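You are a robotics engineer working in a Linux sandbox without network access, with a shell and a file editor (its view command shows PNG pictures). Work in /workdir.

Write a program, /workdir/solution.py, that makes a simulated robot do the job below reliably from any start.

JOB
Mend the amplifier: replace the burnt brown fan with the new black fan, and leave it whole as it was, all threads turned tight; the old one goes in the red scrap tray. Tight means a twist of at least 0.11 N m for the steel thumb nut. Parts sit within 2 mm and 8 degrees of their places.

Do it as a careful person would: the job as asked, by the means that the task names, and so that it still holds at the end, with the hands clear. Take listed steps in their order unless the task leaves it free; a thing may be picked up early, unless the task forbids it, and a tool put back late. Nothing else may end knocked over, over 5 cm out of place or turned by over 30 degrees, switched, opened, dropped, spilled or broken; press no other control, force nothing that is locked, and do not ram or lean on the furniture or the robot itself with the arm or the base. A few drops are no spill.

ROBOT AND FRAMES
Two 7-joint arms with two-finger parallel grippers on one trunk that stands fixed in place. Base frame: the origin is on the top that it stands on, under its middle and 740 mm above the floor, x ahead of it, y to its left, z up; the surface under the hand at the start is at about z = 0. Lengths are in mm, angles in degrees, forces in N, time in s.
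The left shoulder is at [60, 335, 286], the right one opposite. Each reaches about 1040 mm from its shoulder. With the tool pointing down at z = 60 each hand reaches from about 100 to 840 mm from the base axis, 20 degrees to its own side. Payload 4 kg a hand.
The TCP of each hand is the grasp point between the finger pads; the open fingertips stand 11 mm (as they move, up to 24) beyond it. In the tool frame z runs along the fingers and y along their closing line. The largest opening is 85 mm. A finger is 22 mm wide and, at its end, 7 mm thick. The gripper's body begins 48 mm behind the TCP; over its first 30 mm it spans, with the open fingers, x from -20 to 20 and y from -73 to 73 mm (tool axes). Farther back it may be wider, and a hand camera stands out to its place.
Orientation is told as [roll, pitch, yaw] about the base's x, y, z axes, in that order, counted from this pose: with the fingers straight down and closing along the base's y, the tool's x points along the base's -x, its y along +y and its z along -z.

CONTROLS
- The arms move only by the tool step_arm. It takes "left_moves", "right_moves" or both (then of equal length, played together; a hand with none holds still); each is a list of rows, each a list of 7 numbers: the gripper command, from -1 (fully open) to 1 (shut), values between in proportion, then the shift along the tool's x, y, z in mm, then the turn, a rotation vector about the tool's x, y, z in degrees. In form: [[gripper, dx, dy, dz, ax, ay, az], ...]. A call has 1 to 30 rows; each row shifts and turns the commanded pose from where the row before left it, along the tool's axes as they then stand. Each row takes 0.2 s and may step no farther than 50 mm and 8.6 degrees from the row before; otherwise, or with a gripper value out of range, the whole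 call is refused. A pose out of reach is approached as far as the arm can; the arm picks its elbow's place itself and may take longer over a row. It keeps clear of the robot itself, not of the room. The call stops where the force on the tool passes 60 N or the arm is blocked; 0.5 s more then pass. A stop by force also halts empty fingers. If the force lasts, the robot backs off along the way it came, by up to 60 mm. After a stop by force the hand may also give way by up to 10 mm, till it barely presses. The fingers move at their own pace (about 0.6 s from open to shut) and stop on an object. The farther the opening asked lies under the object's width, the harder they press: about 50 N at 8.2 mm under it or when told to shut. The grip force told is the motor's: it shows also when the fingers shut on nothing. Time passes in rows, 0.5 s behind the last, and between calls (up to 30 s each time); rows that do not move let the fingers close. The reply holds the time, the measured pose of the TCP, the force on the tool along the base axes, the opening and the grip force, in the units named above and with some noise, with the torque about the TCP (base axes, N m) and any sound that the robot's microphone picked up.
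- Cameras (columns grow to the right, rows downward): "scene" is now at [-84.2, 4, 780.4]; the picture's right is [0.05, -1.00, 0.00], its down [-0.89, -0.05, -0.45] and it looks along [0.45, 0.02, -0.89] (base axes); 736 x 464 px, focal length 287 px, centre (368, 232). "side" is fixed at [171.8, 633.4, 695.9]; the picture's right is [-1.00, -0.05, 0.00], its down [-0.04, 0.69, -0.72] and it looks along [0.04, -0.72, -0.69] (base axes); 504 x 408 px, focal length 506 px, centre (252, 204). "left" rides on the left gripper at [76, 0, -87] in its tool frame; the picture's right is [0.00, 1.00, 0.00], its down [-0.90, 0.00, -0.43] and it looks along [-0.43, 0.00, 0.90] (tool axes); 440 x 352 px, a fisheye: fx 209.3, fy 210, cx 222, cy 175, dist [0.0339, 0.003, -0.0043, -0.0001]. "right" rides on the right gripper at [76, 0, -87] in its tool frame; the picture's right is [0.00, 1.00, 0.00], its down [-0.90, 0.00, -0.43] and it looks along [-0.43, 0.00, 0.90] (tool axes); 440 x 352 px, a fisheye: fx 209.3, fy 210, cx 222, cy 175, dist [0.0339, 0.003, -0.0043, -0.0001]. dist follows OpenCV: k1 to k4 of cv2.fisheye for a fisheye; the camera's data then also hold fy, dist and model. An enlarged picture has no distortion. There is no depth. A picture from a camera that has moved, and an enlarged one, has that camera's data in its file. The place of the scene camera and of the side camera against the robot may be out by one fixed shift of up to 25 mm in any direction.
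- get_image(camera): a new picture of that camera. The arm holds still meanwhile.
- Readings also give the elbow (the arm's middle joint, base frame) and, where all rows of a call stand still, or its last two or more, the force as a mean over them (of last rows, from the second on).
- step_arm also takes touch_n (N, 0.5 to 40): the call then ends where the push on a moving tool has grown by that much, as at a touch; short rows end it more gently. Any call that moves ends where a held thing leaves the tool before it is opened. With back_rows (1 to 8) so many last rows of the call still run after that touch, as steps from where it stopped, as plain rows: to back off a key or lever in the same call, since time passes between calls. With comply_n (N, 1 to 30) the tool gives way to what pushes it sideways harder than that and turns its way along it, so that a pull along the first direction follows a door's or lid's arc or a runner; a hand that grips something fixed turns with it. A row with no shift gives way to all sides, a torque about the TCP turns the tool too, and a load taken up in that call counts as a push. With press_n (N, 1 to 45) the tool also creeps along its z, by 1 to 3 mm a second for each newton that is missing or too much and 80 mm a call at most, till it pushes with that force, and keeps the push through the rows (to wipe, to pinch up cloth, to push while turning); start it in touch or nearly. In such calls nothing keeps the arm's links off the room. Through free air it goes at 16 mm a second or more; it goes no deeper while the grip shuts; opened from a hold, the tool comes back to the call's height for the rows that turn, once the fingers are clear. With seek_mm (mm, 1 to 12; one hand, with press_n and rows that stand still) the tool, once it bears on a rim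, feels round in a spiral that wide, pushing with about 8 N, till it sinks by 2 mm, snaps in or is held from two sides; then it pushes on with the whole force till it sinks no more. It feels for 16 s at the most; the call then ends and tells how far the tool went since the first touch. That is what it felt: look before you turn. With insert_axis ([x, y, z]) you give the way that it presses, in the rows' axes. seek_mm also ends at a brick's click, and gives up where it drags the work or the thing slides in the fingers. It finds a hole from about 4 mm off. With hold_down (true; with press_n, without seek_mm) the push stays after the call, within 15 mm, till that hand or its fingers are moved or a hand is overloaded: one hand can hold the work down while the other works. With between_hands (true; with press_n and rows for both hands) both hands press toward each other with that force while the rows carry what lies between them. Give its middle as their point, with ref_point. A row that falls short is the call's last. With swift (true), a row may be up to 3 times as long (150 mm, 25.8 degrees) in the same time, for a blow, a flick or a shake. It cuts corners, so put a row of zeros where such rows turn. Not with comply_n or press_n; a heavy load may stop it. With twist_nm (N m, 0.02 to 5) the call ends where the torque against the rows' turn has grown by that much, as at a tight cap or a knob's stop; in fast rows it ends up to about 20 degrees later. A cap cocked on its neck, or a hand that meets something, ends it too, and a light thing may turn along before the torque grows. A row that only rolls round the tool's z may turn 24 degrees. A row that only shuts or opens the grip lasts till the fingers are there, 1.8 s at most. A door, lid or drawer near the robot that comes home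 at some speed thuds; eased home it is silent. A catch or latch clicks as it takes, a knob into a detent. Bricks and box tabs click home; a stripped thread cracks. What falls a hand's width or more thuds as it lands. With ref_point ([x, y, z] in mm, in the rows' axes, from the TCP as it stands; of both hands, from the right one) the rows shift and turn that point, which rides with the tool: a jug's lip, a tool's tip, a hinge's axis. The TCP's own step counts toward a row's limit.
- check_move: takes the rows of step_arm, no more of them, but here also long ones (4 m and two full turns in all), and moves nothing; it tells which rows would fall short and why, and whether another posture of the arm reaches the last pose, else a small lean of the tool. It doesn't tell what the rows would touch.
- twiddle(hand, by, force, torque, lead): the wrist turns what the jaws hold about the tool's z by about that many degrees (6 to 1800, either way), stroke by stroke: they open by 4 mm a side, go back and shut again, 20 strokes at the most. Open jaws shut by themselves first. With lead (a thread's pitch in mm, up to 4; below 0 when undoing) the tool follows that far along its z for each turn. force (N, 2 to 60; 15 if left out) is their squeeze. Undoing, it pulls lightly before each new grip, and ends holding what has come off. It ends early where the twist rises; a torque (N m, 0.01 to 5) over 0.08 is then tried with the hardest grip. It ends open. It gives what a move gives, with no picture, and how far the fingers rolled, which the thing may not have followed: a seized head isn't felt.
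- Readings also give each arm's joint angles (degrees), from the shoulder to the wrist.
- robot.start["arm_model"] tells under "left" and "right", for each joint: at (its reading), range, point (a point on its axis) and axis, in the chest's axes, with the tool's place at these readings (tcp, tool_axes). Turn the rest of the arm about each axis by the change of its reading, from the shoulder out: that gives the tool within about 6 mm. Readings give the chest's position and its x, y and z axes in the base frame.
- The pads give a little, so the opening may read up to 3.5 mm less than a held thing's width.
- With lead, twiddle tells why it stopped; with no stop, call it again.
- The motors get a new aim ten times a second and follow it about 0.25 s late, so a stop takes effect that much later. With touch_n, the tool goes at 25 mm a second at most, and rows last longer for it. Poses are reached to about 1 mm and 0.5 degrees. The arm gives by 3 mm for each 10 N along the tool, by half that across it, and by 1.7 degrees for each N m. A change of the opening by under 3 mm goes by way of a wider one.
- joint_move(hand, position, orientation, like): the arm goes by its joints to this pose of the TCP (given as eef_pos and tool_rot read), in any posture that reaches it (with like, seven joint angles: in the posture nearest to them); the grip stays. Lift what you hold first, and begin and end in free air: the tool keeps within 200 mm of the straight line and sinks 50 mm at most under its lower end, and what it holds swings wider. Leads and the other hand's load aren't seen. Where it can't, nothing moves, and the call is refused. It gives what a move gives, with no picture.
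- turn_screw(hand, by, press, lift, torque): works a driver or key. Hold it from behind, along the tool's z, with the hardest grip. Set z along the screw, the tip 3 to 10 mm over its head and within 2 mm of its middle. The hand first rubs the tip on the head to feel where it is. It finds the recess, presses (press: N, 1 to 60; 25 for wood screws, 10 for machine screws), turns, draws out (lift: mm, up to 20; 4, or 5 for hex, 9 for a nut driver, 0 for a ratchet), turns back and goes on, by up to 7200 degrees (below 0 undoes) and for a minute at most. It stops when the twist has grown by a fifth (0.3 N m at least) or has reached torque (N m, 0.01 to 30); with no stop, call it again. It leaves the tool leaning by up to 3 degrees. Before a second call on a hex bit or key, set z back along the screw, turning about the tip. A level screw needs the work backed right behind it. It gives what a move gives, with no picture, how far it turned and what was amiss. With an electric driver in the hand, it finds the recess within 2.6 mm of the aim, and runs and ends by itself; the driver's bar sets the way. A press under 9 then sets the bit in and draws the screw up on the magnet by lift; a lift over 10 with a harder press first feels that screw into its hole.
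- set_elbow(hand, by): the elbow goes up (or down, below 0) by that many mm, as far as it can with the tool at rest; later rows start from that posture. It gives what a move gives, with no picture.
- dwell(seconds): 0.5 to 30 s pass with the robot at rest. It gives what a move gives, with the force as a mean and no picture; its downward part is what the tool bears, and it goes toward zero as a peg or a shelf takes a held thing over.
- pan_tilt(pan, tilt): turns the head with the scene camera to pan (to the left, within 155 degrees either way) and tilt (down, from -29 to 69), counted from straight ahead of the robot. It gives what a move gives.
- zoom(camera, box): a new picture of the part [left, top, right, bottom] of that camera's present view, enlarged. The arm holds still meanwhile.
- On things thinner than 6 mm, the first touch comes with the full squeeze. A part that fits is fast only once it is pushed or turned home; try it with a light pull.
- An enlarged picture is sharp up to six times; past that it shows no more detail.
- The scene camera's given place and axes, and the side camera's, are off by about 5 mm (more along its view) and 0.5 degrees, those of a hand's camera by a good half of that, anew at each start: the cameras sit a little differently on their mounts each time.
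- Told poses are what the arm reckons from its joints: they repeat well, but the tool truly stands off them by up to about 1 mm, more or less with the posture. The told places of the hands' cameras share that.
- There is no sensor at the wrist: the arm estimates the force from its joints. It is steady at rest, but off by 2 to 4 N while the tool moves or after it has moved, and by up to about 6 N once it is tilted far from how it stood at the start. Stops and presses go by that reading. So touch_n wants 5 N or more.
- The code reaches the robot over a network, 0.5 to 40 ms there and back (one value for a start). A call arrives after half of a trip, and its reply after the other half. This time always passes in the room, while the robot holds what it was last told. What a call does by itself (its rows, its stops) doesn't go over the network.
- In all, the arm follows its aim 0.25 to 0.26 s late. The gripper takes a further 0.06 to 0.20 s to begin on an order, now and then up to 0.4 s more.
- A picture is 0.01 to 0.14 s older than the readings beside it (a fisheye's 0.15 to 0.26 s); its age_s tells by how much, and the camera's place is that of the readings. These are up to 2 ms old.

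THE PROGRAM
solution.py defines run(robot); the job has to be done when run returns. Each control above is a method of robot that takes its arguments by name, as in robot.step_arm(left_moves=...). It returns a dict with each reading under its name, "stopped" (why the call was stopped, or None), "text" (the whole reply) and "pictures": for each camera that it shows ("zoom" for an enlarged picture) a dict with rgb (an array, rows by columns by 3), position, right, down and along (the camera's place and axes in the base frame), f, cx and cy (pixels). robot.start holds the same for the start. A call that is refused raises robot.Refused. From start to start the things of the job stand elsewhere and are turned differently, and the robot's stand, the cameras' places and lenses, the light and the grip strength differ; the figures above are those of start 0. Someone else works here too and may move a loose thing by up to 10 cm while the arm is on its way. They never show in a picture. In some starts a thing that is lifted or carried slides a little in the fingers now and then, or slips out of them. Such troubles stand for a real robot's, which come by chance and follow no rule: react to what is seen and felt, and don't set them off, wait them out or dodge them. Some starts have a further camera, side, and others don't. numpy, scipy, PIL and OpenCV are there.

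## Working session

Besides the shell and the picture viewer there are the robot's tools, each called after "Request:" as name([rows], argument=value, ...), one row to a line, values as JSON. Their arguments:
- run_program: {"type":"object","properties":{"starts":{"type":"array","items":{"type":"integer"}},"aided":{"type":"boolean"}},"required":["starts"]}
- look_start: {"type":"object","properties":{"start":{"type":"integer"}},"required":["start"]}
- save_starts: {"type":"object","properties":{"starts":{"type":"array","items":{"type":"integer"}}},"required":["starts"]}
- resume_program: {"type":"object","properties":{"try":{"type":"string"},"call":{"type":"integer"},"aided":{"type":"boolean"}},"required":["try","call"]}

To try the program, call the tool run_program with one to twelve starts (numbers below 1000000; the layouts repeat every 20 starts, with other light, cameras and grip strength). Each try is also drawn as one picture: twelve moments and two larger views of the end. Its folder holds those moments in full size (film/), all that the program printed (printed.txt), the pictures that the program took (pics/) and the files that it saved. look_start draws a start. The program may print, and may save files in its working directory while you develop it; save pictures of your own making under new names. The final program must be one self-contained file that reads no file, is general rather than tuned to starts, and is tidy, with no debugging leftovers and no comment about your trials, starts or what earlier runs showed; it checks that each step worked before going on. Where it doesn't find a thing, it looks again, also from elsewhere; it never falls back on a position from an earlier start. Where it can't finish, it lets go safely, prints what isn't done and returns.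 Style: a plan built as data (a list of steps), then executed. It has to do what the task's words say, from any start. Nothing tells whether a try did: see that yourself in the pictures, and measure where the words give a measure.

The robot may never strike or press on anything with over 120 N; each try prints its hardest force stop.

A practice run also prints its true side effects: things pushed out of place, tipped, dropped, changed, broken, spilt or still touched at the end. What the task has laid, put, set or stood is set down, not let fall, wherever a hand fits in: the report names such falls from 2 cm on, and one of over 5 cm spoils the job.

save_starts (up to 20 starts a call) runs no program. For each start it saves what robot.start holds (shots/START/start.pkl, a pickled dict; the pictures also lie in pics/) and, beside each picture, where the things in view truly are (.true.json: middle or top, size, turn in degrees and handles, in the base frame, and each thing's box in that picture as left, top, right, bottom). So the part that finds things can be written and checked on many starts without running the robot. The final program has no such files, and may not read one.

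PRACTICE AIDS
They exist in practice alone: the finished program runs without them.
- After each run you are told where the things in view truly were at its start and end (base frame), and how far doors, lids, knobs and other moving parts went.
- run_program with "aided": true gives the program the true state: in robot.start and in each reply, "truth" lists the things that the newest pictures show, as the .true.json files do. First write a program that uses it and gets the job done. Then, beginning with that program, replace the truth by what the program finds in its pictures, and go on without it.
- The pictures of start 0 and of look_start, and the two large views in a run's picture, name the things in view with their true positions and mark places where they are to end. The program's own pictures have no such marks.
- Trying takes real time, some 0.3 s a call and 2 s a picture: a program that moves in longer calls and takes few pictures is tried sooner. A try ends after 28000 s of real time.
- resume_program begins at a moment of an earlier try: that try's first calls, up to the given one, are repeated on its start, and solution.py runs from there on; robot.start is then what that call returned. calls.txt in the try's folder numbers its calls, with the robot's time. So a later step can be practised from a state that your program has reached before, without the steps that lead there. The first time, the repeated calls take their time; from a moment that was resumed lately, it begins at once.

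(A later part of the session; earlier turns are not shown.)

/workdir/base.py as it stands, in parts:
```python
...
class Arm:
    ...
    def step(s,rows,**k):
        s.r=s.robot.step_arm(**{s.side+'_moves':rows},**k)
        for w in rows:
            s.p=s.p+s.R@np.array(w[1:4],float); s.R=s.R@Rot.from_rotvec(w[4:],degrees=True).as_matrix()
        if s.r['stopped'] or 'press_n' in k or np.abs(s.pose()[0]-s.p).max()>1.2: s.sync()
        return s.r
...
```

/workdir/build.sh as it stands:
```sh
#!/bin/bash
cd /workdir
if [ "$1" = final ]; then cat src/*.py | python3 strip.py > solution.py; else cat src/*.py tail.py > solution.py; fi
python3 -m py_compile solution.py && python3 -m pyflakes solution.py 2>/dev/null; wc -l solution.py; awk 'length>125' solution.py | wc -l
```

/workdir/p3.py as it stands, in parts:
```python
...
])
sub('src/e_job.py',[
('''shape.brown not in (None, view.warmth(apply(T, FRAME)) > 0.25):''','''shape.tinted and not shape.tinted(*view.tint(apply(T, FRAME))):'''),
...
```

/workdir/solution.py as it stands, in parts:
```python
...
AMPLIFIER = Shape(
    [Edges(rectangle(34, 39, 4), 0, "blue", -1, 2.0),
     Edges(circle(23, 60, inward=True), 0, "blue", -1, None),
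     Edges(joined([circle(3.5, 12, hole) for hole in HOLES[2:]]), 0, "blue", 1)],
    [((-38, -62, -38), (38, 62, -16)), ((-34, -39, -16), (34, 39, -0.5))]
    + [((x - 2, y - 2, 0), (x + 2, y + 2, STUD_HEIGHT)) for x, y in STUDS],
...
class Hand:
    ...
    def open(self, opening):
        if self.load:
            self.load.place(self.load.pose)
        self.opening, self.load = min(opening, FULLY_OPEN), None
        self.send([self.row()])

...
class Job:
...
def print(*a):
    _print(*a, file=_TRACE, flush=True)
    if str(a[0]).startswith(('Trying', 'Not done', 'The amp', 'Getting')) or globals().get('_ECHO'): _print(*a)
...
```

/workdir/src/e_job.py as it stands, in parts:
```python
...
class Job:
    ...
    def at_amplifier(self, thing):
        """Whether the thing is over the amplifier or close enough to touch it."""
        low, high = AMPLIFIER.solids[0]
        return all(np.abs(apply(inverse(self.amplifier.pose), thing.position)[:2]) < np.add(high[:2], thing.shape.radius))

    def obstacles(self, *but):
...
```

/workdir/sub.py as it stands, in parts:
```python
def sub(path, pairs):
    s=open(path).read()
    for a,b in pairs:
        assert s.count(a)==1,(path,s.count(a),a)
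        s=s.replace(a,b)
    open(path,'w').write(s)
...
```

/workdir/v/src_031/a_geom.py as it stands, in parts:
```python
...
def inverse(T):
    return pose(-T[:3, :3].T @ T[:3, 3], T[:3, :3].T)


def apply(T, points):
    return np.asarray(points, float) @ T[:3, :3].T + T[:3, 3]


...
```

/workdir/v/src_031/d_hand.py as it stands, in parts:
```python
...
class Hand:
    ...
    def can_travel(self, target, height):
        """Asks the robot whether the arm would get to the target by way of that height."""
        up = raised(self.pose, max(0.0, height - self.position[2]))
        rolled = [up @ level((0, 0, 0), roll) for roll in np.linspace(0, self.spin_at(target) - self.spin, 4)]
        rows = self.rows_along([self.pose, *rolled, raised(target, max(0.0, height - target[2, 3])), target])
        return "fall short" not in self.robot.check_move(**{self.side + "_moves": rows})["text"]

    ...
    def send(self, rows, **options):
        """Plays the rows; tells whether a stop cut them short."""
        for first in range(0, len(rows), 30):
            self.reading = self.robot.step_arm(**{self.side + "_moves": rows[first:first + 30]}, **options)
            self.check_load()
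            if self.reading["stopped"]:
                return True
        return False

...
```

View /tmp/flip.png

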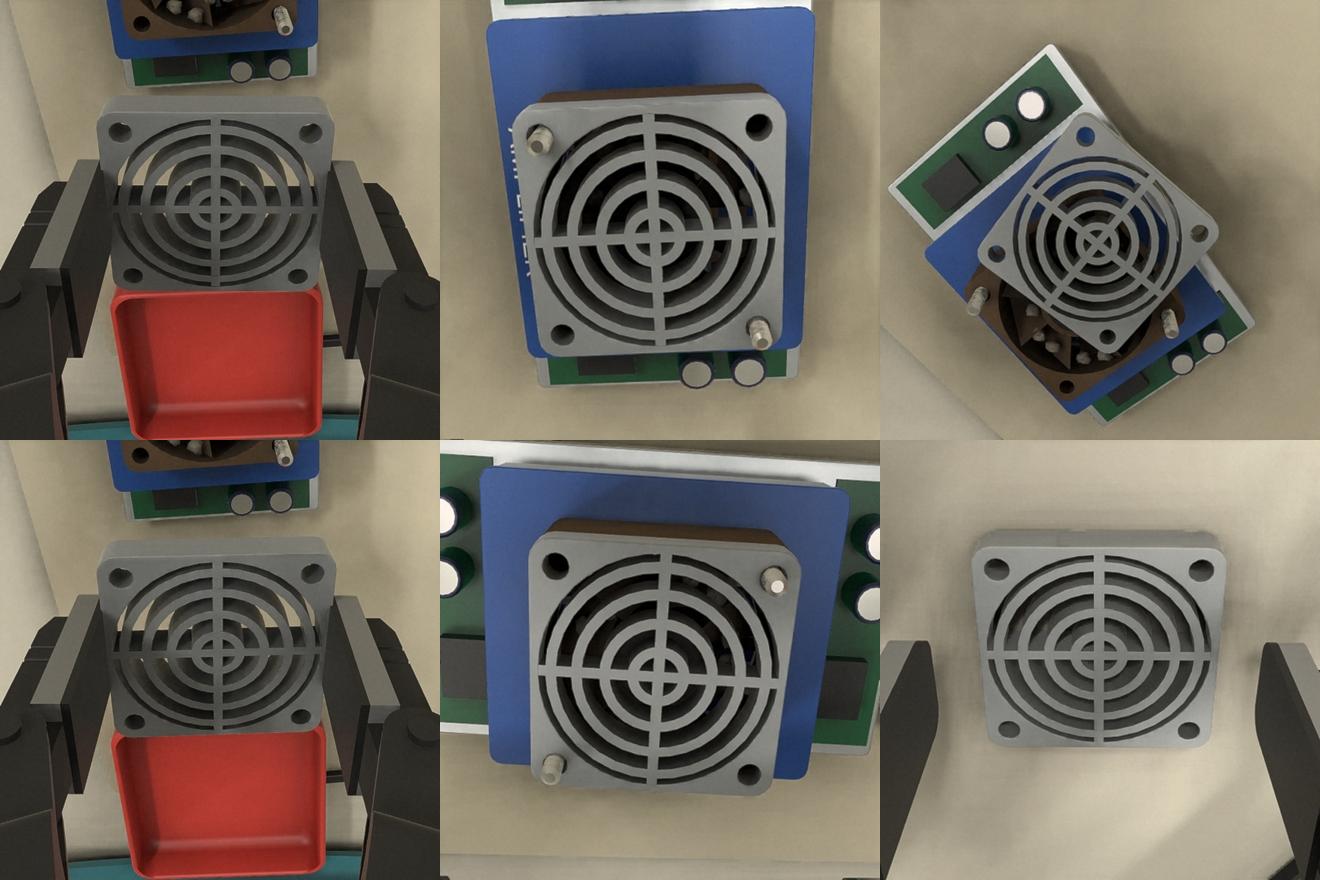

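```bash
cd /workdir; cat > src/f_plan.py <<'E'


# ---------------------------------------------------------------- the plan

PLAN = [
    # (what it is called, the action, the things that it works on)
    ("find the things", Job.survey),
    ("undo the first nut", Job.take_off, "first nut"),
    ("undo the second nut", Job.take_off, "second nut"),
    ("lift off the guard", Job.take_off, "guard"),
    ("lay the old fan in the scrap tray", Job.scrap, "old fan"),
    ("fit the new fan", Job.fit_on, "new fan"),
    ("put the guard back", Job.fit_on, "guard"),
    ("screw the first nut tight", Job.screw_on, "first nut"),
    ("screw the second nut tight", Job.screw_on, "second nut"),
    ("look the work over", Job.inspect),
]
LAST_STEP = ("get the hands empty and clear", Job.withdraw)  # taken however far the plan got
TRIES = 6


def attempt(job, action, *things):
    """Runs an action; tells what went wrong, if anything. No error may leave the hand in the work."""
    try:
        action(job, *things)
    except Exception as error:
        return str(error) if isinstance(error, Trouble) else repr(error)
    return None


def carry_out(job, title, action, *names):
    """Takes a step of the plan, again after trouble; tells whether it is done."""
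    for _ in range(TRIES):
        trouble = attempt(job, action, *(job.things[name] for name in names))
        if trouble is None:
            return True
        print(f"Trying to {title}: {trouble}.")
        attempt(job, Job.back_off)
    return False


def run(robot):
    job, undone = Job(robot), list(PLAN)
    while undone and carry_out(job, *undone[0]):
        undone.pop(0)
    if not carry_out(job, *LAST_STEP):
        undone.append(LAST_STEP)
    print("Not done: " + "; ".join(step[0] for step in undone) + "." if undone else "The amplifier is mended.")
E
head -20 src/a_geom.py | head -12; ./build.sh final; head -30 solution.py; awk 'length>125{print FILENAME": "FNR": "length}' solution.py
python3 - <<'E'
import ast, re, collections
src=open('/workdir/solution.py').read(); t=ast.parse(src)
words=collections.Counter(re.findall(r'[A-Za-z_]\w*',src))
defs=[n.name for n in ast.walk(t) if isinstance(n,(ast.FunctionDef,ast.ClassDef))]
for n in t.body:
    if isinstance(n,ast.Assign):
        defs+=[x.id for tg in n.targets for x in ast.walk(tg) if isinstance(x,ast.Name)]
    if isinstance(n,(ast.Import,ast.ImportFrom)): defs+=[a.asname or a.name for a in n.names]
print('unused:',[d for d in defs if words[d]<2])
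for f in ast.walk(t):
    if isinstance(f,ast.FunctionDef):
        st={x.id for x in ast.walk(f) if isinstance(x,ast.Name) and isinstance(x.ctx,ast.Store)}|{a.arg for a in f.args.args}
        ld={x.id for x in ast.walk(f) if isinstance(x,ast.Name) and isinstance(x.ctx,ast.Load)}
        u=st-ld-{'_','self'}
        if u: print(f.name,u)
E
grep -n -i -e 'start ' -e trial -e 'earlier' -e debug solution.py
```

```text
from contextlib import suppress
from dataclasses import dataclass
from itertools import product

import numpy as np
import cv2
from scipy.ndimage import map_coordinates
from scipy.optimize import least_squares
from scipy.spatial.transform import Rotation

# ---------------------------------------------------------------- rigid poses (4 x 4, mm)

1457 solution.py
0
from contextlib import suppress
from dataclasses import dataclass
from itertools import product

import numpy as np
import cv2
from scipy.ndimage import map_coordinates
from scipy.optimize import least_squares
from scipy.spatial.transform import Rotation

# ---------------------------------------------------------------- rigid poses (4 x 4, mm)

UP = np.array([0.0, 0.0, 1.0])
POINTING_DOWN = np.diag([-1.0, 1.0, -1.0])


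def turn(rotvec):
    """Rotation matrix of a rotation vector given in degrees."""
    return cv2.Rodrigues(np.radians(np.asarray(rotvec, float)))[0]


def rotvec(R):
    return Rotation.from_matrix(R).as_rotvec(degrees=True)


def pose(p=(0, 0, 0), R=np.eye(3)):
    T = np.eye(4)
    T[:3, :3], T[:3, 3] = R, p
    return T

unused: ['run', '__str__']
at_amplifier {'low'}
154:        start = apply(back, points)
381:PITCH, THREAD_TURN = 0.7, 2170.0  # mm a turn; degrees from the thread's start to the nut's seat
574:        start = self.pose
1178:        start = self.stud_grasp(hand, nut, -angle / 2)
1313:        start = raised(nut.seat, PITCH * THREAD_TURN / 360)
```

```bash
cd /workdir; cat > /tmp/p.py <<'E'
from sub import *
sub('src/a_geom.py',[('from contextlib import suppress\n','''"""Replaces the amplifier's burnt fan with the new one.

The things are found by fitting models of their edges to the cameras' pictures; heights, the studs
and the nuts' seats are felt. PLAN, at the end of the file, lists the steps. Units: mm, degrees, N.
"""

from contextlib import suppress
''')])
sub('src/e_job.py',[('''        low, high = AMPLIFIER.solids[0]
        return all(np.abs(apply(inverse(self.amplifier.pose), thing.position)[:2]) < np.add(high[:2], thing.shape.radius))
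''','''        extent = np.add(AMPLIFIER.solids[0][1], thing.shape.radius)
        return all(np.abs(apply(inverse(self.amplifier.pose), thing.position))[:2] < extent[:2])
''')])
E
PYTHONPATH=. python3 /tmp/p.py; ./build.sh final; cp solution.py v/final_038.py; cp -r src v/src_038; md5sum solution.py
```

```text
1463 solution.py
0
d769b2c8272a69ad2052116d09957085  solution.py
```

Request:
run_program(starts=[84,85,86,87,88,89,90,91,92,93,94,95], aided=false)

```text
start 84: the program ran to its end; ended at 691 s after 432 calls; force stops 0; side effects: none; picture: runs/038_start84/film.png
truly, at the start (base frame, mm): new black fan middle [237.0, 181.0, 17.0], turned 46.0 degrees; grey fan guard middle [329.0, 20.0, 69.0], turned -90.0 degrees; steel thumb nut middle [309.0, 40.0, 82.0], turned -90.0 degrees; steel thumb nut middle [349.0, 0.0, 82.0], turned -90.0 degrees; burnt brown fan middle [329.0, 20.0, 55.0], turned -90.0 degrees; red scrap tray top [319.0, -195.0, 13.0], turned -90.0 degrees; beige work board middle [360.0, 48.0, 6.0], turned -86.0 degrees; amplifier heat sink middle [329.0, 20.0, 43.0], turned -90.0 degrees; red scrap tray middle [319.0, -195.0, 20.0], turned -90.0 degrees; red trackball ball middle [569.0, 370.0, 24.0], turned -23.0 degrees; small white dish middle [569.0, 370.0, 10.0], turned -23.0 degrees; folded teal t-shirt middle [330.0, -453.0, 29.0], turned -179.0 degrees; folded teal t-shirt middle [334.0, -459.0, 9.0], turned 179.0 degrees; teal t-shirt middle [329.0, 518.0, 44.0], its own corners (two of the hem, then the upper outer ends) [[235.0, 510.0, 3.0], [339.0, 536.0, 2.0], [248.0, 392.0, 12.0], [260.0, 577.0, 1.0]], the middle of its top edge [438.0, 486.0, 4.0], 12% lying open; grey t-shirt middle [614.0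, -449.0, 54.0], its own corners (two of the hem, then the upper outer ends) [[697.0, -487.0, 2.0], [672.0, -470.0, 2.0], [703.0, -400.0, 26.0], [692.0, -407.0, 1.0]], the middle of its top edge [584.0, -439.0, 88.0], 10% lying open
truly, at the end (base frame, mm): new black fan middle [325.0, 19.0, 55.0], turned -2.0 degrees; grey fan guard middle [324.0, 19.0, 69.0], turned -92.0 degrees; steel thumb nut middle [305.0, 40.0, 82.0], turned 118.0 degrees; steel thumb nut middle [344.0, -2.0, 82.0], turned 143.0 degrees; burnt brown fan middle [321.0, -193.0, 23.0], turned -180.0 degrees; red scrap tray top [320.0, -193.0, 13.0], turned -90.0 degrees; red scrap tray middle [320.0, -193.0, 20.0], turned -90.0 degrees; amplifier heat sink middle [325.0, 19.0, 43.0], turned -92.0 degrees; teal t-shirt middle [329.0, 518.0, 44.0], its own corners (two of the hem, then the upper outer ends) [[235.0, 510.0, 3.0], [339.0, 536.0, 2.0], [248.0, 392.0, 12.0], [260.0, 577.0, 1.0]], the middle of its top edge [438.0, 486.0, 4.0], 12% lying open; beige work board middle [361.0, 48.0, 6.0], turned -86.0 degrees; folded teal t-shirt middle [330.0, -453.0, 29.0], turned -179.0 degrees; folded teal t-shirt middle [334.0, -459.0, 9.0], turned 179.0 degrees; red trackball ball middle [569.0, 370.0, 24.0], turned -23.0 degrees; small white dish middle [569.0, 370.0, 10.0], turned -23.0 degrees
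The amplifier is mended.

start 85: the program ran to its end; ended at 722 s after 463 calls; force stops 0; side effects: none; picture: runs/038_start85/film.png
truly, at the start (base frame, mm): new black fan middle [345.0, 211.0, 17.0], turned -134.0 degrees; grey fan guard middle [329.0, 70.0, 69.0], turned -90.0 degrees; steel thumb nut middle [309.0, 90.0, 82.0], turned -90.0 degrees; steel thumb nut middle [349.0, 50.0, 82.0], turned -90.0 degrees; burnt brown fan middle [329.0, 70.0, 55.0], turned -90.0 degrees; red scrap tray top [319.0, -145.0, 14.0], turned -90.0 degrees; red scrap tray middle [319.0, -144.0, 21.0], turned -90.0 degrees; amplifier heat sink middle [329.0, 70.0, 43.0], turned -90.0 degrees; beige work board middle [343.0, 98.0, 6.0], turned -88.0 degrees
truly, at the end (base frame, mm): new black fan middle [324.0, 69.0, 55.0], turned -92.0 degrees; grey fan guard middle [324.0, 69.0, 69.0], turned -92.0 degrees; steel thumb nut middle [305.0, 90.0, 82.0], turned 151.0 degrees; steel thumb nut middle [343.0, 48.0, 82.0], turned 107.0 degrees; burnt brown fan middle [320.0, -142.0, 23.0], turned -90.0 degrees; red scrap tray top [320.0, -143.0, 13.0], turned -90.0 degrees; red scrap tray middle [320.0, -142.0, 20.0], turned -90.0 degrees; amplifier heat sink middle [324.0, 69.0, 43.0], turned -93.0 degrees; teal t-shirt middle [329.0, 568.0, 44.0], its own corners (two of the hem, then the upper outer ends) [[235.0, 560.0, 3.0], [339.0, 586.0, 2.0], [248.0, 442.0, 12.0], [260.0, 627.0, 1.0]], the middle of its top edge [438.0, 536.0, 4.0], 12% lying open; beige work board middle [343.0, 99.0, 6.0], turned -88.0 degrees; red trackball ball middle [546.0, 428.0, 24.0], turned -30.0 degrees; folded teal t-shirt middle [330.0, -403.0, 29.0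], turned -179.0 degrees; folded teal t-shirt middle [334.0, -409.0, 9.0], turned 179.0 degrees; small white dish middle [546.0, 428.0, 10.0], turned -30.0 degrees
Trying to put the guard back: the guard slipped out of the fingers.
The amplifier is mended.

start 86: the program ran to its end; ended at 729 s after 447 calls; force stops 0; side effects: none; picture: runs/038_start86/film.png
truly, at the start (base frame, mm): new black fan middle [446.0, 99.0, 16.0], turned 41.0 degrees; grey fan guard middle [329.0, 120.0, 69.0], turned -90.0 degrees; steel thumb nut middle [309.0, 140.0, 82.0], turned -90.0 degrees; steel thumb nut middle [349.0, 100.0, 82.0], turned -90.0 degrees; burnt brown fan middle [329.0, 120.0, 55.0], turned -90.0 degrees; red scrap tray top [319.0, -94.0, 14.0], turned -90.0 degrees; red scrap tray middle [319.0, -94.0, 21.0], turned -90.0 degrees; amplifier heat sink middle [329.0, 120.0, 43.0], turned -90.0 degrees; beige work board middle [332.0, 161.0, 6.0], turned -93.0 degrees; folded teal t-shirt middle [330.0, -353.0, 29.0], turned -179.0 degrees; folded teal t-shirt middle [334.0, -359.0, 9.0], turned 179.0 degrees
truly, at the end (base frame, mm): new black fan middle [325.0, 121.0, 55.0], turned 88.0 degrees; grey fan guard middle [325.0, 121.0, 69.0], turned -92.0 degrees; steel thumb nut middle [306.0, 142.0, 82.0], turned 101.0 degrees; steel thumb nut middle [344.0, 100.0, 82.0], turned 123.0 degrees; burnt brown fan middle [320.0, -91.0, 24.0], turned 180.0 degrees; red scrap tray top [320.0, -92.0, 14.0], turned -90.0 degrees; red scrap tray middle [320.0, -92.0, 21.0], turned -90.0 degrees; amplifier heat sink middle [325.0, 121.0, 43.0], turned -92.0 degrees; beige work board middle [333.0, 162.0, 6.0], turned -93.0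 degrees; teal t-shirt middle [328.0, 618.0, 44.0], its own corners (two of the hem, then the upper outer ends) [[235.0, 610.0, 3.0], [339.0, 636.0, 2.0], [248.0, 492.0, 12.0], [260.0, 677.0, 1.0]], the middle of its top edge [438.0, 586.0, 4.0], 12% lying open; folded teal t-shirt middle [330.0, -353.0, 29.0], turned -179.0 degrees; folded teal t-shirt middle [334.0, -359.0, 9.0], turned 179.0 degrees; red trackball ball middle [599.0, 478.0, 24.0], turned 8.0 degrees; small white dish middle [599.0, 478.0, 10.0], turned 8.0 degrees
The amplifier is mended.

start 87: the program ran to its end; ended at 680 s after 434 calls; force stops 0; side effects: none; picture: runs/038_start87/film.png
truly, at the start (base frame, mm): new black fan middle [397.0, 193.0, 17.0], turned -87.0 degrees; grey fan guard middle [329.0, -30.0, 69.0], turned -90.0 degrees; steel thumb nut middle [309.0, -10.0, 82.0], turned -90.0 degrees; steel thumb nut middle [349.0, -50.0, 82.0], turned -90.0 degrees; burnt brown fan middle [329.0, -30.0, 55.0], turned -90.0 degrees; red scrap tray top [494.0, 12.0, 9.0], turned -3.0 degrees; red trackball ball middle [570.0, 323.0, 24.0], turned -4.0 degrees; small white dish middle [570.0, 323.0, 10.0], turned -4.0 degrees; red scrap tray middle [495.0, 12.0, 16.0], turned -3.0 degrees; amplifier heat sink middle [329.0, -30.0, 43.0], turned -90.0 degrees; beige work board middle [364.0, 12.0, 6.0], turned -83.0 degrees; teal t-shirt middle [329.0, 468.0, 44.0], its own corners (two of the hem, then the upper outer ends) [[235.0, 460.0, 3.0], [339.0, 486.0, 2.0], [248.0, 342.0, 12.0], [260.0, 527.0, 1.0]], the middle of its top edge [438.0, 436.0, 4.0], 12% lying open
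truly, at the end (base frame, mm): new black fan middle [325.0, -31.0, 55.0], turned -97.0 degrees; grey fan guard middle [325.0, -31.0, 69.0], turned -97.0 degrees; steel thumb nut middle [307.0, -10.0, 82.0], turned 115.0 degrees; steel thumb nut middle [342.0, -54.0, 82.0], turned 147.0 degrees; burnt brown fan middle [497.0, 14.0, 19.0], turned -93.0 degrees; red scrap tray top [496.0, 13.0, 9.0], turned -2.0 degrees; red scrap tray middle [497.0, 14.0, 16.0], turned -2.0 degrees; beige work board middle [365.0, 14.0, 6.0], turned -83.0 degrees; amplifier heat sink middle [324.0, -32.0, 43.0], turned -97.0 degrees; teal t-shirt middle [329.0, 468.0, 44.0], its own corners (two of the hem, then the upper outer ends) [[235.0, 460.0, 3.0], [339.0, 486.0, 2.0], [248.0, 342.0, 12.0], [260.0, 527.0, 1.0]], the middle of its top edge [438.0, 436.0, 4.0], 12% lying open; red trackball ball middle [570.0, 323.0, 24.0], turned -4.0 degrees; small white dish middle [570.0, 323.0, 10.0], turned -4.0 degrees
The amplifier is mended.

start 88: the program ran to its end; ended at 586 s after 402 calls; force stops 0; side effects: none; picture: runs/038_start88/film.png
truly, at the start (base frame, mm): new black fan middle [234.0, 147.0, 17.0], turned -69.0 degrees; grey fan guard middle [329.0, 70.0, 69.0], turned -90.0 degrees; steel thumb nut middle [309.0, 90.0, 82.0], turned -90.0 degrees; steel thumb nut middle [349.0, 50.0, 82.0], turned -90.0 degrees; burnt brown fan middle [329.0, 70.0, 55.0], turned -90.0 degrees; red scrap tray top [319.0, -145.0, 14.0], turned -90.0 degrees; red trackball ball middle [612.0, 415.0, 24.0], turned -15.0 degrees; red scrap tray middle [319.0, -144.0, 21.0], turned -90.0 degrees; small white dish middle [612.0, 415.0, 10.0], turned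 -15.0 degrees; amplifier heat sink middle [329.0, 70.0, 43.0], turned -90.0 degrees; beige work board middle [323.0, 98.0, 6.0], turned -101.0 degrees; teal t-shirt middle [328.0, 568.0, 44.0], its own corners (two of the hem, then the upper outer ends) [[235.0, 560.0, 3.0], [339.0, 586.0, 2.0], [248.0, 442.0, 12.0], [260.0, 627.0, 1.0]], the middle of its top edge [438.0, 536.0, 4.0], 12% lying open; grey t-shirt middle [614.0, -398.0, 54.0], its own corners (two of the hem, then the upper outer ends) [[697.0, -437.0, 2.0], [673.0, -419.0, 2.0], [703.0, -350.0, 26.0], [692.0, -357.0, 1.0]], the middle of its top edge [584.0, -388.0, 88.0], 10% lying open; folded teal t-shirt middle [330.0, -403.0, 29.0], turned -179.0 degrees; folded teal t-shirt middle [334.0, -409.0, 9.0], turned 179.0 degrees
truly, at the end (base frame, mm): new black fan middle [329.0, 70.0, 55.0], turned -88.0 degrees; grey fan guard middle [329.0, 70.0, 69.0], turned -88.0 degrees; steel thumb nut middle [307.0, 188.0, 16.0], turned 89.0 degrees; steel thumb nut middle [258.0, -50.0, 16.0], turned 159.0 degrees; burnt brown fan middle [320.0, -144.0, 24.0], turned 180.0 degrees; red scrap tray top [319.0, -144.0, 14.0], turned -90.0 degrees; red scrap tray middle [319.0, -144.0, 21.0], turned -90.0 degrees; amplifier heat sink middle [329.0, 70.0, 43.0], turned -88.0 degrees; beige work board middle [323.0, 98.0, 6.0], turned -101.0 degrees; folded teal t-shirt middle [330.0, -403.0, 29.0], turned -179.0 degrees; folded teal t-shirt middle [334.0, -409.0, 9.0], turned 179.0 degrees; grey t-shirt middle [614.0, -398.0, 54.0], its own corners (two of the hem, then the upper outer ends) [[697.0, -437.0, 2.0], [673.0, -419.0, 2.0], [703.0, -350.0, 26.0], [692.0, -357.0, 1.0]], the middle of its top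 edge [584.0, -388.0, 88.0], 10% lying open
Trying to put the guard back: the guard is no longer where it was.
Trying to screw the first nut tight: the first nut found no ground.
Trying to screw the first nut tight: the first nut found no ground.
Trying to screw the first nut tight: the first nut found no ground.
Trying to screw the first nut tight: the first nut found no ground.
Trying to screw the first nut tight: the first nut found no ground.
Trying to screw the first nut tight: the first nut found no ground.
Not done: screw the first nut tight; screw the second nut tight; look the work over.

start 89: the program ran to its end; ended at 683 s after 439 calls; force stops 0; side effects: none; picture: runs/038_start89/film.png
truly, at the start (base frame, mm): new black fan middle [222.0, 6.0, 16.0], turned -169.0 degrees; grey fan guard middle [329.0, -80.0, 69.0], turned -90.0 degrees; steel thumb nut middle [309.0, -60.0, 82.0], turned -90.0 degrees; steel thumb nut middle [349.0, -100.0, 82.0], turned -90.0 degrees; burnt brown fan middle [329.0, -80.0, 55.0], turned -90.0 degrees; red scrap tray top [319.0, -295.0, 15.0], turned -90.0 degrees; red scrap tray middle [319.0, -295.0, 22.0], turned -90.0 degrees; amplifier heat sink middle [329.0, -80.0, 43.0], turned -90.0 degrees; beige work board middle [336.0, -18.0, 6.0], turned -90.0 degrees; folded teal t-shirt middle [330.0, -553.0, 29.0], turned -179.0 degrees; folded teal t-shirt middle [334.0, -559.0, 9.0], turned 179.0 degrees
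truly, at the end (base frame, mm): new black fan middle [324.0, -79.0, 55.0], turned 170.0 degrees; grey fan guard middle [324.0, -78.0, 69.0], turned -99.0 degrees; steel thumb nut middle [308.0, -56.0, 82.0], turned 136.0 degrees; steel thumb nut middle [341.0, -102.0, 82.0], turned 146.0 degrees; burnt brown fan middle [320.0, -294.0, 25.0], turned -180.0 degrees; red scrap tray top [320.0, -294.0, 15.0], turned -90.0 degrees; red scrap tray middle [320.0, -294.0, 22.0], turned -90.0 degrees; amplifier heat sink middle [324.0, -79.0, 43.0], turned -99.0 degrees; teal t-shirt middle [329.0, 418.0, 44.0], its own corners (two of the hem, then the upper outer ends) [[235.0, 410.0, 3.0], [339.0, 436.0, 2.0], [248.0, 292.0, 12.0], [260.0, 477.0, 1.0]], the middle of its top edge [438.0, 386.0, 4.0], 12% lying open; beige work board middle [337.0, -17.0, 6.0], turned -90.0 degrees; folded teal t-shirt middle [330.0, -553.0, 29.0], turned -179.0 degrees; folded teal t-shirt middle [334.0, -559.0, 9.0], turned 179.0 degrees; red trackball ball middle [532.0, 277.0, 24.0], turned -14.0 degrees; small white dish middle [532.0, 277.0, 10.0], turned -14.0 degrees
The amplifier is mended.

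start 90: the program ran to its end; ended at 702 s after 440 calls; force stops 0; side effects: none; picture: runs/038_start90/film.png
truly, at the start (base frame, mm): new black fan middle [390.0, 208.0, 20.0], turned 136.0 degrees; grey fan guard middle [329.0, -80.0, 69.0], turned -90.0 degrees; steel thumb nut middle [309.0, -60.0, 82.0], turned -90.0 degrees; steel thumb nut middle [349.0, -100.0, 82.0], turned -90.0 degrees; burnt brown fan middle [329.0, -80.0, 55.0], turned -90.0 degrees; red scrap tray top [319.0, -295.0, 14.0], turned -90.0 degrees; red scrap tray middle [319.0, -294.0, 21.0], turned -90.0 degrees; amplifier heat sink middle [329.0, -80.0, 43.0], turned -90.0 degrees; beige work board middle [374.0, -48.0, 6.0], turned -93.0 degrees; folded teal t-shirt middle [330.0, -553.0, 29.0], turned -179.0 degrees; folded teal t-shirt middle [334.0, -559.0, 9.0], turned 179.0 degrees
truly, at the end (base frame, mm): new black fan middle [321.0, -81.0, 55.0], turned 83.0 degrees; grey fan guard middle [321.0, -81.0, 69.0], turned -97.0 degrees; steel thumb nut middle [304.0, -59.0, 82.0], turned 111.0 degrees; steel thumb nut middle [339.0, -103.0, 82.0], turned 28.0 degrees; burnt brown fan middle [320.0, -292.0, 24.0], turned 180.0 degrees; red scrap tray top [320.0, -293.0, 14.0], turned -90.0 degrees; red scrap tray middle [320.0, -292.0, 21.0], turned -90.0 degrees; amplifier heat sink middle [321.0, -81.0, 43.0], turned -97.0 degrees; teal t-shirt middle [329.0, 418.0, 44.0], its own corners (two of the hem, then the upper outer ends) [[235.0, 410.0, 3.0], [339.0, 436.0, 2.0], [248.0, 292.0, 12.0], [260.0, 477.0, 1.0]], the middle of its top edge [438.0, 386.0, 4.0], 12% lying open; beige work board middle [375.0, -47.0, 6.0], turned -93.0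 degrees; folded teal t-shirt middle [330.0, -553.0, 29.0], turned -179.0 degrees; folded teal t-shirt middle [334.0, -559.0, 9.0], turned 179.0 degrees; red trackball ball middle [566.0, 279.0, 24.0], turned -16.0 degrees; small white dish middle [566.0, 279.0, 10.0], turned -16.0 degrees
The amplifier is mended.

start 91: the program ran to its end; ended at 718 s after 437 calls; force stops 0; side effects: none; picture: runs/038_start91/film.png
truly, at the start (base frame, mm): new black fan middle [202.0, 158.0, 16.0], turned 163.0 degrees; grey fan guard middle [329.0, 120.0, 69.0], turned -90.0 degrees; steel thumb nut middle [309.0, 140.0, 82.0], turned -90.0 degrees; steel thumb nut middle [349.0, 100.0, 82.0], turned -90.0 degrees; burnt brown fan middle [329.0, 120.0, 55.0], turned -90.0 degrees; red scrap tray top [319.0, -95.0, 11.0], turned -90.0 degrees; red scrap tray middle [319.0, -95.0, 18.0], turned -90.0 degrees; amplifier heat sink middle [329.0, 120.0, 43.0], turned -90.0 degrees; beige work board middle [319.0, 120.0, 6.0], turned -90.0 degrees; red trackball ball middle [576.0, 495.0, 24.0], turned -17.0 degrees; folded teal t-shirt middle [330.0, -353.0, 29.0], turned -179.0 degrees; folded teal t-shirt middle [334.0, -359.0, 9.0], turned 179.0 degrees; small white dish middle [576.0, 495.0, 10.0], turned -17.0 degrees
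truly, at the end (base frame, mm): new black fan middle [326.0, 120.0, 55.0], turned 178.0 degrees; grey fan guard middle [326.0, 120.0, 69.0], turned -92.0 degrees; steel thumb nut middle [306.0, 141.0, 82.0], turned 98.0 degrees; steel thumb nut middle [345.0, 99.0, 82.0], turned 136.0 degrees; burnt brown fan middle [320.0, -94.0, 21.0], turned -180.0 degrees; red scrap tray top [320.0, -94.0, 11.0], turned -90.0 degrees; red scrap tray middle [320.0, -94.0, 18.0], turned -90.0 degrees; amplifier heat sink middle [326.0, 120.0, 43.0], turned -92.0 degrees; beige work board middle [320.0, 121.0, 6.0], turned -90.0 degrees; teal t-shirt middle [328.0, 618.0, 44.0], its own corners (two of the hem, then the upper outer ends) [[235.0, 610.0, 3.0], [339.0, 636.0, 2.0], [248.0, 492.0, 12.0], [260.0, 677.0, 1.0]], the middle of its top edge [438.0, 586.0, 4.0], 12% lying open; folded teal t-shirt middle [330.0, -353.0, 29.0], turned -179.0 degrees; folded teal t-shirt middle [334.0, -359.0, 9.0], turned 179.0 degrees; red trackball ball middle [576.0, 495.0, 24.0], turned -17.0 degrees; small white dish middle [576.0, 495.0, 10.0], turned -17.0 degrees
The amplifier is mended.

start 92: the program ran to its end; ended at 701 s after 448 calls; force stops 0; side effects: none; picture: runs/038_start92/film.png
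truly, at the start (base frame, mm): new black fan middle [401.0, 193.0, 17.0], turned 103.0 degrees; grey fan guard middle [329.0, 20.0, 69.0], turned -90.0 degrees; steel thumb nut middle [309.0, 40.0, 82.0], turned -90.0 degrees; steel thumb nut middle [349.0, 0.0, 82.0], turned -90.0 degrees; burnt brown fan middle [329.0, 20.0, 55.0], turned -90.0 degrees; red scrap tray top [319.0, -195.0, 14.0], turned -90.0 degrees; red trackball ball middle [541.0, 349.0, 24.0], turned 24.0 degrees; small white dish middle [541.0, 349.0, 10.0], turned 24.0 degrees; red scrap tray middle [319.0, -194.0, 21.0], turned -90.0 degrees; amplifier heat sink middle [329.0, 20.0, 43.0], turned -90.0 degrees; beige work board middle [351.0, 72.0, 6.0], turned -87.0 degrees; teal t-shirt middle [329.0, 518.0, 44.0], its own corners (two of the hem, then the upper outer ends) [[235.0, 510.0, 3.0], [339.0, 536.0, 2.0], [248.0, 392.0, 12.0], [260.0, 577.0, 1.0]], the middle of its top edge [438.0, 486.0, 4.0], 12% lying open; folded teal t-shirt middle [330.0, -453.0, 29.0], turned -179.0 degrees; grey t-shirt middle [614.0, -449.0, 54.0], its own corners (two of the hem, then the upper outer ends) [[697.0, -487.0, 2.0], [672.0, -470.0, 2.0], [703.0, -400.0, 26.0], [692.0, -407.0, 1.0]], the middle of its top edge [584.0, -439.0, 88.0], 10% lying open; folded teal t-shirt middle [334.0, -459.0, 9.0], turned 179.0 degrees
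truly, at the end (base frame, mm): new black fan middle [326.0, 20.0, 55.0], turned 86.0 degrees; grey fan guard middle [326.0, 20.0, 69.0], turned -94.0 degrees; steel thumb nut middle [307.0, 42.0, 82.0], turned 117.0 degrees; steel thumb nut middle [345.0, -1.0, 82.0], turned 156.0 degrees; burnt brown fan middle [320.0, -192.0, 24.0], turned -180.0 degrees; red scrap tray top [320.0, -193.0, 14.0], turned -90.0 degrees; red scrap tray middle [320.0, -192.0, 21.0], turned -90.0 degrees; amplifier heat sink middle [326.0, 20.0, 43.0], turned -94.0 degrees; teal t-shirt middle [329.0, 518.0, 44.0], its own corners (two of the hem, then the upper outer ends) [[235.0, 510.0, 3.0], [339.0, 536.0, 2.0], [248.0, 392.0, 12.0], [260.0, 577.0, 1.0]], the middle of its top edge [438.0, 486.0, 4.0], 12% lying open; beige work board middle [352.0, 73.0, 6.0], turned -87.0 degrees; folded teal t-shirt middle [330.0, -453.0, 29.0], turned -179.0 degrees; red trackball ball middle [541.0, 349.0, 24.0], turned 24.0 degrees; folded teal t-shirt middle [334.0, -459.0, 9.0], turned 179.0 degrees; small white dish middle [541.0, 349.0, 10.0], turned 24.0 degrees
The amplifier is mended.

start 93: the program ran to its end; ended at 689 s after 437 calls; force stops 0; side effects: none; picture: runs/038_start93/film.png
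truly, at the start (base frame, mm): new black fan middle [234.0, 124.0, 17.0], turned -156.0 degrees; grey fan guard middle [329.0, 20.0, 69.0], turned -90.0 degrees; steel thumb nut middle [309.0, 40.0, 82.0], turned -90.0 degrees; steel thumb nut middle [349.0, 0.0, 82.0], turned -90.0 degrees; burnt brown fan middle [329.0, 20.0, 55.0], turned -90.0 degrees; red scrap tray top [319.0, -194.0, 14.0], turned -90.0 degrees; amplifier heat sink middle [329.0, 20.0, 43.0], turned -90.0 degrees; beige work board middle [316.0, 60.0, 6.0], turned -83.0 degrees; red scrap tray middle [319.0, -194.0, 21.0], turned -90.0 degrees; red trackball ball middle [588.0, 369.0, 24.0], turned 12.0 degrees; small white dish middle [588.0, 369.0, 10.0], turned 12.0 degrees; teal t-shirt middle [328.0, 518.0, 44.0], its own corners (two of the hem, then the upper outer ends) [[235.0, 510.0, 3.0], [339.0, 536.0, 2.0], [248.0, 392.0, 12.0], [260.0, 577.0, 1.0]], the middle of its top edge [438.0, 486.0, 4.0], 12% lying open; folded teal t-shirt middle [330.0, -453.0, 29.0], turned -179.0 degrees
truly, at the end (base frame, mm): new black fan middle [328.0, 20.0, 55.0], turned 175.0 degrees; grey fan guard middle [328.0, 19.0, 69.0], turned -95.0 degrees; steel thumb nut middle [310.0, 41.0, 82.0], turned 118.0 degrees; steel thumb nut middle [346.0, -3.0, 82.0], turned 154.0 degrees; burnt brown fan middle [320.0, -191.0, 24.0], turned -180.0 degrees; red scrap tray top [320.0, -192.0, 14.0], turned -90.0 degrees; red scrap tray middle [320.0, -192.0, 21.0], turned -90.0 degrees; amplifier heat sink middle [328.0, 19.0, 43.0], turned -95.0 degrees; teal t-shirt middle [328.0, 518.0, 44.0], its own corners (two of the hem, then the upper outer ends) [[235.0, 510.0, 3.0], [339.0, 536.0, 2.0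], [248.0, 392.0, 12.0], [260.0, 577.0, 1.0]], the middle of its top edge [438.0, 486.0, 4.0], 12% lying open; beige work board middle [316.0, 61.0, 6.0], turned -83.0 degrees; folded teal t-shirt middle [330.0, -453.0, 29.0], turned -179.0 degrees; folded teal t-shirt middle [334.0, -459.0, 9.0], turned 179.0 degrees; red trackball ball middle [588.0, 369.0, 24.0], turned 12.0 degrees; small white dish middle [588.0, 369.0, 10.0], turned 12.0 degrees
The amplifier is mended.

start 94: the program ran to its end; ended at 682 s after 431 calls; force stops 0; side effects: none; picture: runs/038_start94/film.png
truly, at the start (base frame, mm): new black fan middle [384.0, 244.0, 17.0], turned -36.0 degrees; grey fan guard middle [329.0, 20.0, 69.0], turned -90.0 degrees; steel thumb nut middle [309.0, 40.0, 82.0], turned -90.0 degrees; steel thumb nut middle [349.0, 0.0, 82.0], turned -90.0 degrees; burnt brown fan middle [329.0, 20.0, 55.0], turned -90.0 degrees; red scrap tray top [319.0, -195.0, 14.0], turned -90.0 degrees; amplifier heat sink middle [329.0, 20.0, 43.0], turned -90.0 degrees; red scrap tray middle [319.0, -194.0, 21.0], turned -90.0 degrees; beige work board middle [363.0, 53.0, 6.0], turned -89.0 degrees; red trackball ball middle [601.0, 333.0, 24.0], turned 12.0 degrees; small white dish middle [601.0, 333.0, 10.0], turned 12.0 degrees
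truly, at the end (base frame, mm): new black fan middle [328.0, 20.0, 55.0], turned -94.0 degrees; grey fan guard middle [328.0, 20.0, 69.0], turned -94.0 degrees; steel thumb nut middle [309.0, 41.0, 82.0], turned 117.0 degrees; steel thumb nut middle [347.0, -1.0, 82.0], turned 59.0 degrees; burnt brown fan middle [320.0, -192.0, 24.0], turned -90.0 degrees; red scrap tray top [320.0, -193.0, 14.0], turned -90.0 degrees; red scrap tray middle [320.0, -192.0, 21.0], turned -90.0 degrees; amplifier heat sink middle [328.0, 20.0, 43.0], turned -94.0 degrees; teal t-shirt middle [329.0, 518.0, 44.0], its own corners (two of the hem, then the upper outer ends) [[235.0, 510.0, 3.0], [339.0, 536.0, 2.0], [248.0, 392.0, 12.0], [260.0, 577.0, 1.0]], the middle of its top edge [438.0, 486.0, 4.0], 12% lying open; beige work board middle [364.0, 54.0, 6.0], turned -89.0 degrees; folded teal t-shirt middle [330.0, -453.0, 29.0], turned -179.0 degrees; folded teal t-shirt middle [334.0, -459.0, 9.0], turned 179.0 degrees; red trackball ball middle [601.0, 333.0, 24.0], turned 12.0 degrees; small white dish middle [601.0, 333.0, 10.0], turned 12.0 degrees
The amplifier is mended.

start 95: the program ran to its end; ended at 724 s after 562 calls; force stops 0; side effects: none; picture: runs/038_start95/film.png
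truly, at the start (base frame, mm): new black fan middle [400.0, 183.0, 17.0], turned -155.0 degrees; grey fan guard middle [329.0, 20.0, 69.0], turned -90.0 degrees; steel thumb nut middle [309.0, 40.0, 82.0], turned -90.0 degrees; steel thumb nut middle [349.0, 0.0, 82.0], turned -90.0 degrees; burnt brown fan middle [329.0, 20.0, 55.0], turned -90.0 degrees; red scrap tray top [319.0, -195.0, 14.0], turned -90.0 degrees; red scrap tray middle [319.0, -194.0, 21.0], turned -90.0 degrees; amplifier heat sink middle [329.0, 20.0, 43.0], turned -90.0 degrees; beige work board middle [345.0, 52.0, 6.0], turned -97.0 degrees; folded teal t-shirt middle [330.0, -453.0, 29.0], turned -179.0 degrees
truly, at the end (base frame, mm): new black fan middle [330.0, 18.0, 55.0], turned 180.0 degrees; grey fan guard middle [330.0, 18.0, 69.0], turned -90.0 degrees; steel thumb nut middle [295.0, 143.0, 16.0], turned 8.0 degrees; steel thumb nut middle [350.0, -2.0, 82.0], turned 66.0 degrees; burnt brown fan middle [320.0, -191.0, 24.0], turned -90.0 degrees; red scrap tray top [320.0, -193.0, 14.0], turned -90.0 degrees; amplifier heat sink middle [330.0, 18.0, 43.0], turned -90.0 degrees; beige work board middle [345.0, 53.0, 6.0], turned -97.0 degrees; folded teal t-shirt middle [330.0, -453.0, 29.0], turned -179.0 degrees; folded teal t-shirt middle [334.0, -459.0, 9.0], turned 179.0 degrees; grey t-shirt middle [614.0, -448.0, 54.0], its own corners (two of the hem, then the upper outer ends) [[697.0, -487.0, 2.0], [673.0, -469.0, 2.0], [703.0, -400.0, 26.0], [692.0, -407.0, 1.0]], the middle of its top edge [584.0, -438.0, 88.0], 10% lying open; red trackball ball middle [577.0, 332.0, 24.0], turned -12.0 degrees; small white dish middle [577.0, 332.0, 10.0], turned -12.0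 degrees; red scrap tray middle [320.0, -193.0, 21.0], turned -90.0 degrees; teal t-shirt middle [328.0, 518.0, 44.0], its own corners (two of the hem, then the upper outer ends) [[235.0, 510.0, 3.0], [339.0, 536.0, 2.0], [248.0, 392.0, 12.0], [260.0, 577.0, 1.0]], the middle of its top edge [438.0, 486.0, 4.0], 12% lying open
Trying to screw the second nut tight: the fingers closed to 0 mm on what should be the second nut.
Trying to screw the second nut tight: the fingers can't get at the second nut.
Trying to screw the second nut tight: the guard wasn't seen from all sides.
Trying to screw the second nut tight: the second nut wasn't found.
Trying to screw the second nut tight: the second nut had to be moved into the open first.
Trying to screw the second nut tight: the second nut wasn't found.
Not done: screw the second nut tight; look the work over.
```

```bash
cd /workdir; ls runs/038_start88 runs/038_start88/film; sed -n '280,402p' runs/038_start88/calls.txt | cut -d' ' -f1,2,4- | tr '\n' ';' | sed 's/step_arm/s/g; s/check_move/c/g'; echo; ls runs/038_start88/pics | grep png | tail -22 | tr '\n' ' '; echo; ls runs/038_start95/pics | grep png | tail -70 | tr '\n' ' '
```

```text
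runs/038_start88:
calls.txt
film
film.png
pics
printed.txt
solution.py

runs/038_start88/film:
00_0s.png
01_26s.png
02_58s.png
03_79s.png
04_101s.png
05_133s.png
06_180s.png
07_228s.png
08_290s.png
09_366s.png
10_479s.png
11_586s.png
280 437.1 c;281 439.3 s;282 439.3 zoom;283 439.6 zoom;284 440.8 s;285 442.3 s;286 443.3 s;287 444.2 s;288 447.5 s;289 448.7 s;290 450.0 s;291 451.2 s;292 451.2 c;293 452.1 s;294 452.2 zoom;295 452.5 zoom;296 453.1 c;297 454.4 s;298 454.5 zoom;299 454.6 c;300 455.7 s;301 457.1 s;302 459.2 s;303 461.9 s;304 462.9 s;305 463.9 s;306 465.0 s;307 466.1 s;308 469.1 s;309 470.4 s;310 471.8 s;311 473.1 s;312 473.1 c;313 474.8 s;314 476.4 s;315 476.4 zoom;316 476.7 zoom;317 476.9 zoom;318 477.1 get_image;319 477.2 c;320 479.0 s;321 480.3 s;322 482.5 s;323 485.4 s;324 487.3 set_elbow;325 490.7 s;326 490.7 c;327 492.4 s;328 492.5 zoom;329 492.8 zoom;330 493.0 zoom;331 493.3 get_image;332 493.4 c;333 495.1 s;334 496.5 s;335 498.4 s;336 501.4 s;337 502.6 set_elbow;338 506.2 s;339 506.2 c;340 507.9 s;341 508.0 zoom;342 508.3 zoom;343 508.7 zoom;344 508.9 get_image;345 509.1 c;346 510.9 s;347 512.2 s;348 514.1 s;349 517.3 s;350 518.1 set_elbow;351 521.7 s;352 521.7 c;353 523.5 s;354 523.5 zoom;355 524.1 zoom;356 524.4 zoom;357 524.8 get_image;358 524.9 c;359 526.8 s;360 528.2 s;361 530.1 s;362 533.0 s;363 533.9 set_elbow;364 537.4 s;365 537.5 c;366 539.2 s;367 539.3 zoom;368 539.8 zoom;369 540.2 zoom;370 540.7 get_image;371 540.8 c;372 542.6 s;373 543.9 s;374 545.9 s;375 549.0 s;376 549.9 set_elbow;377 553.4 s;378 553.4 c;379 555.2 s;380 555.2 zoom;381 555.8 zoom;382 556.1 zoom;383 556.4 get_image;384 556.6 c;385 558.3 s;386 559.6 s;387 561.6 s;388 564.7 s;389 565.6 set_elbow;390 569.1 s;391 569.2 zoom;392 569.4 get_image;393 569.6 c;394 571.9 s;395 573.5 s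;396 575.6 s;397 578.6 s;398 579.7 s;399 580.7 s;400 582.2 s;401 584.1 s;402 585.9 s;
370_zoom.png 371_zoom.png 372_zoom.png 373_left.png 384_zoom.png 385_zoom.png 386_zoom.png 387_left.png 397_zoom.png 398_zoom.png 399_zoom.png 400_left.png 411_zoom.png 412_zoom.png 413_zoom.png 414_left.png 424_zoom.png 425_zoom.png 426_zoom.png 427_left.png 436_zoom.png 437_left.png 
264_zoom.png 265_zoom.png 274_zoom.png 275_zoom.png 278_zoom.png 284_zoom.png 294_zoom.png 295_zoom.png 305_zoom.png 306_zoom.png 309_zoom.png 327_zoom.png 328_zoom.png 383_zoom.png 393_zoom.png 409_right.png 412_zoom.png 415_zoom.png 420_right.png 427_zoom.png 429_zoom.png 432_zoom.png 438_left.png 441_zoom.png 444_zoom.png 447_zoom.png 450_zoom.png 453_zoom.png 456_zoom.png 459_zoom.png 462_zoom.png 466_left.png 469_zoom.png 472_left.png 475_left.png 478_zoom.png 481_zoom.png 484_left.png 487_zoom.png 490_zoom.png 493_zoom.png 496_left.png 499_zoom.png 502_zoom.png 505_zoom.png 508_left.png 511_zoom.png 514_zoom.png 519_zoom.png 523_left.png 526_zoom.png 529_zoom.png 532_zoom.png 535_zoom.png 546_zoom.png 547_left.png 561_zoom.png 565_left.png 568_zoom.png 571_left.png 574_left.png 577_zoom.png 584_left.png 587_zoom.png 594_left.png 597_zoom.png 600_zoom.png 603_zoom.png 606_left.png 609_zoom.png 
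```

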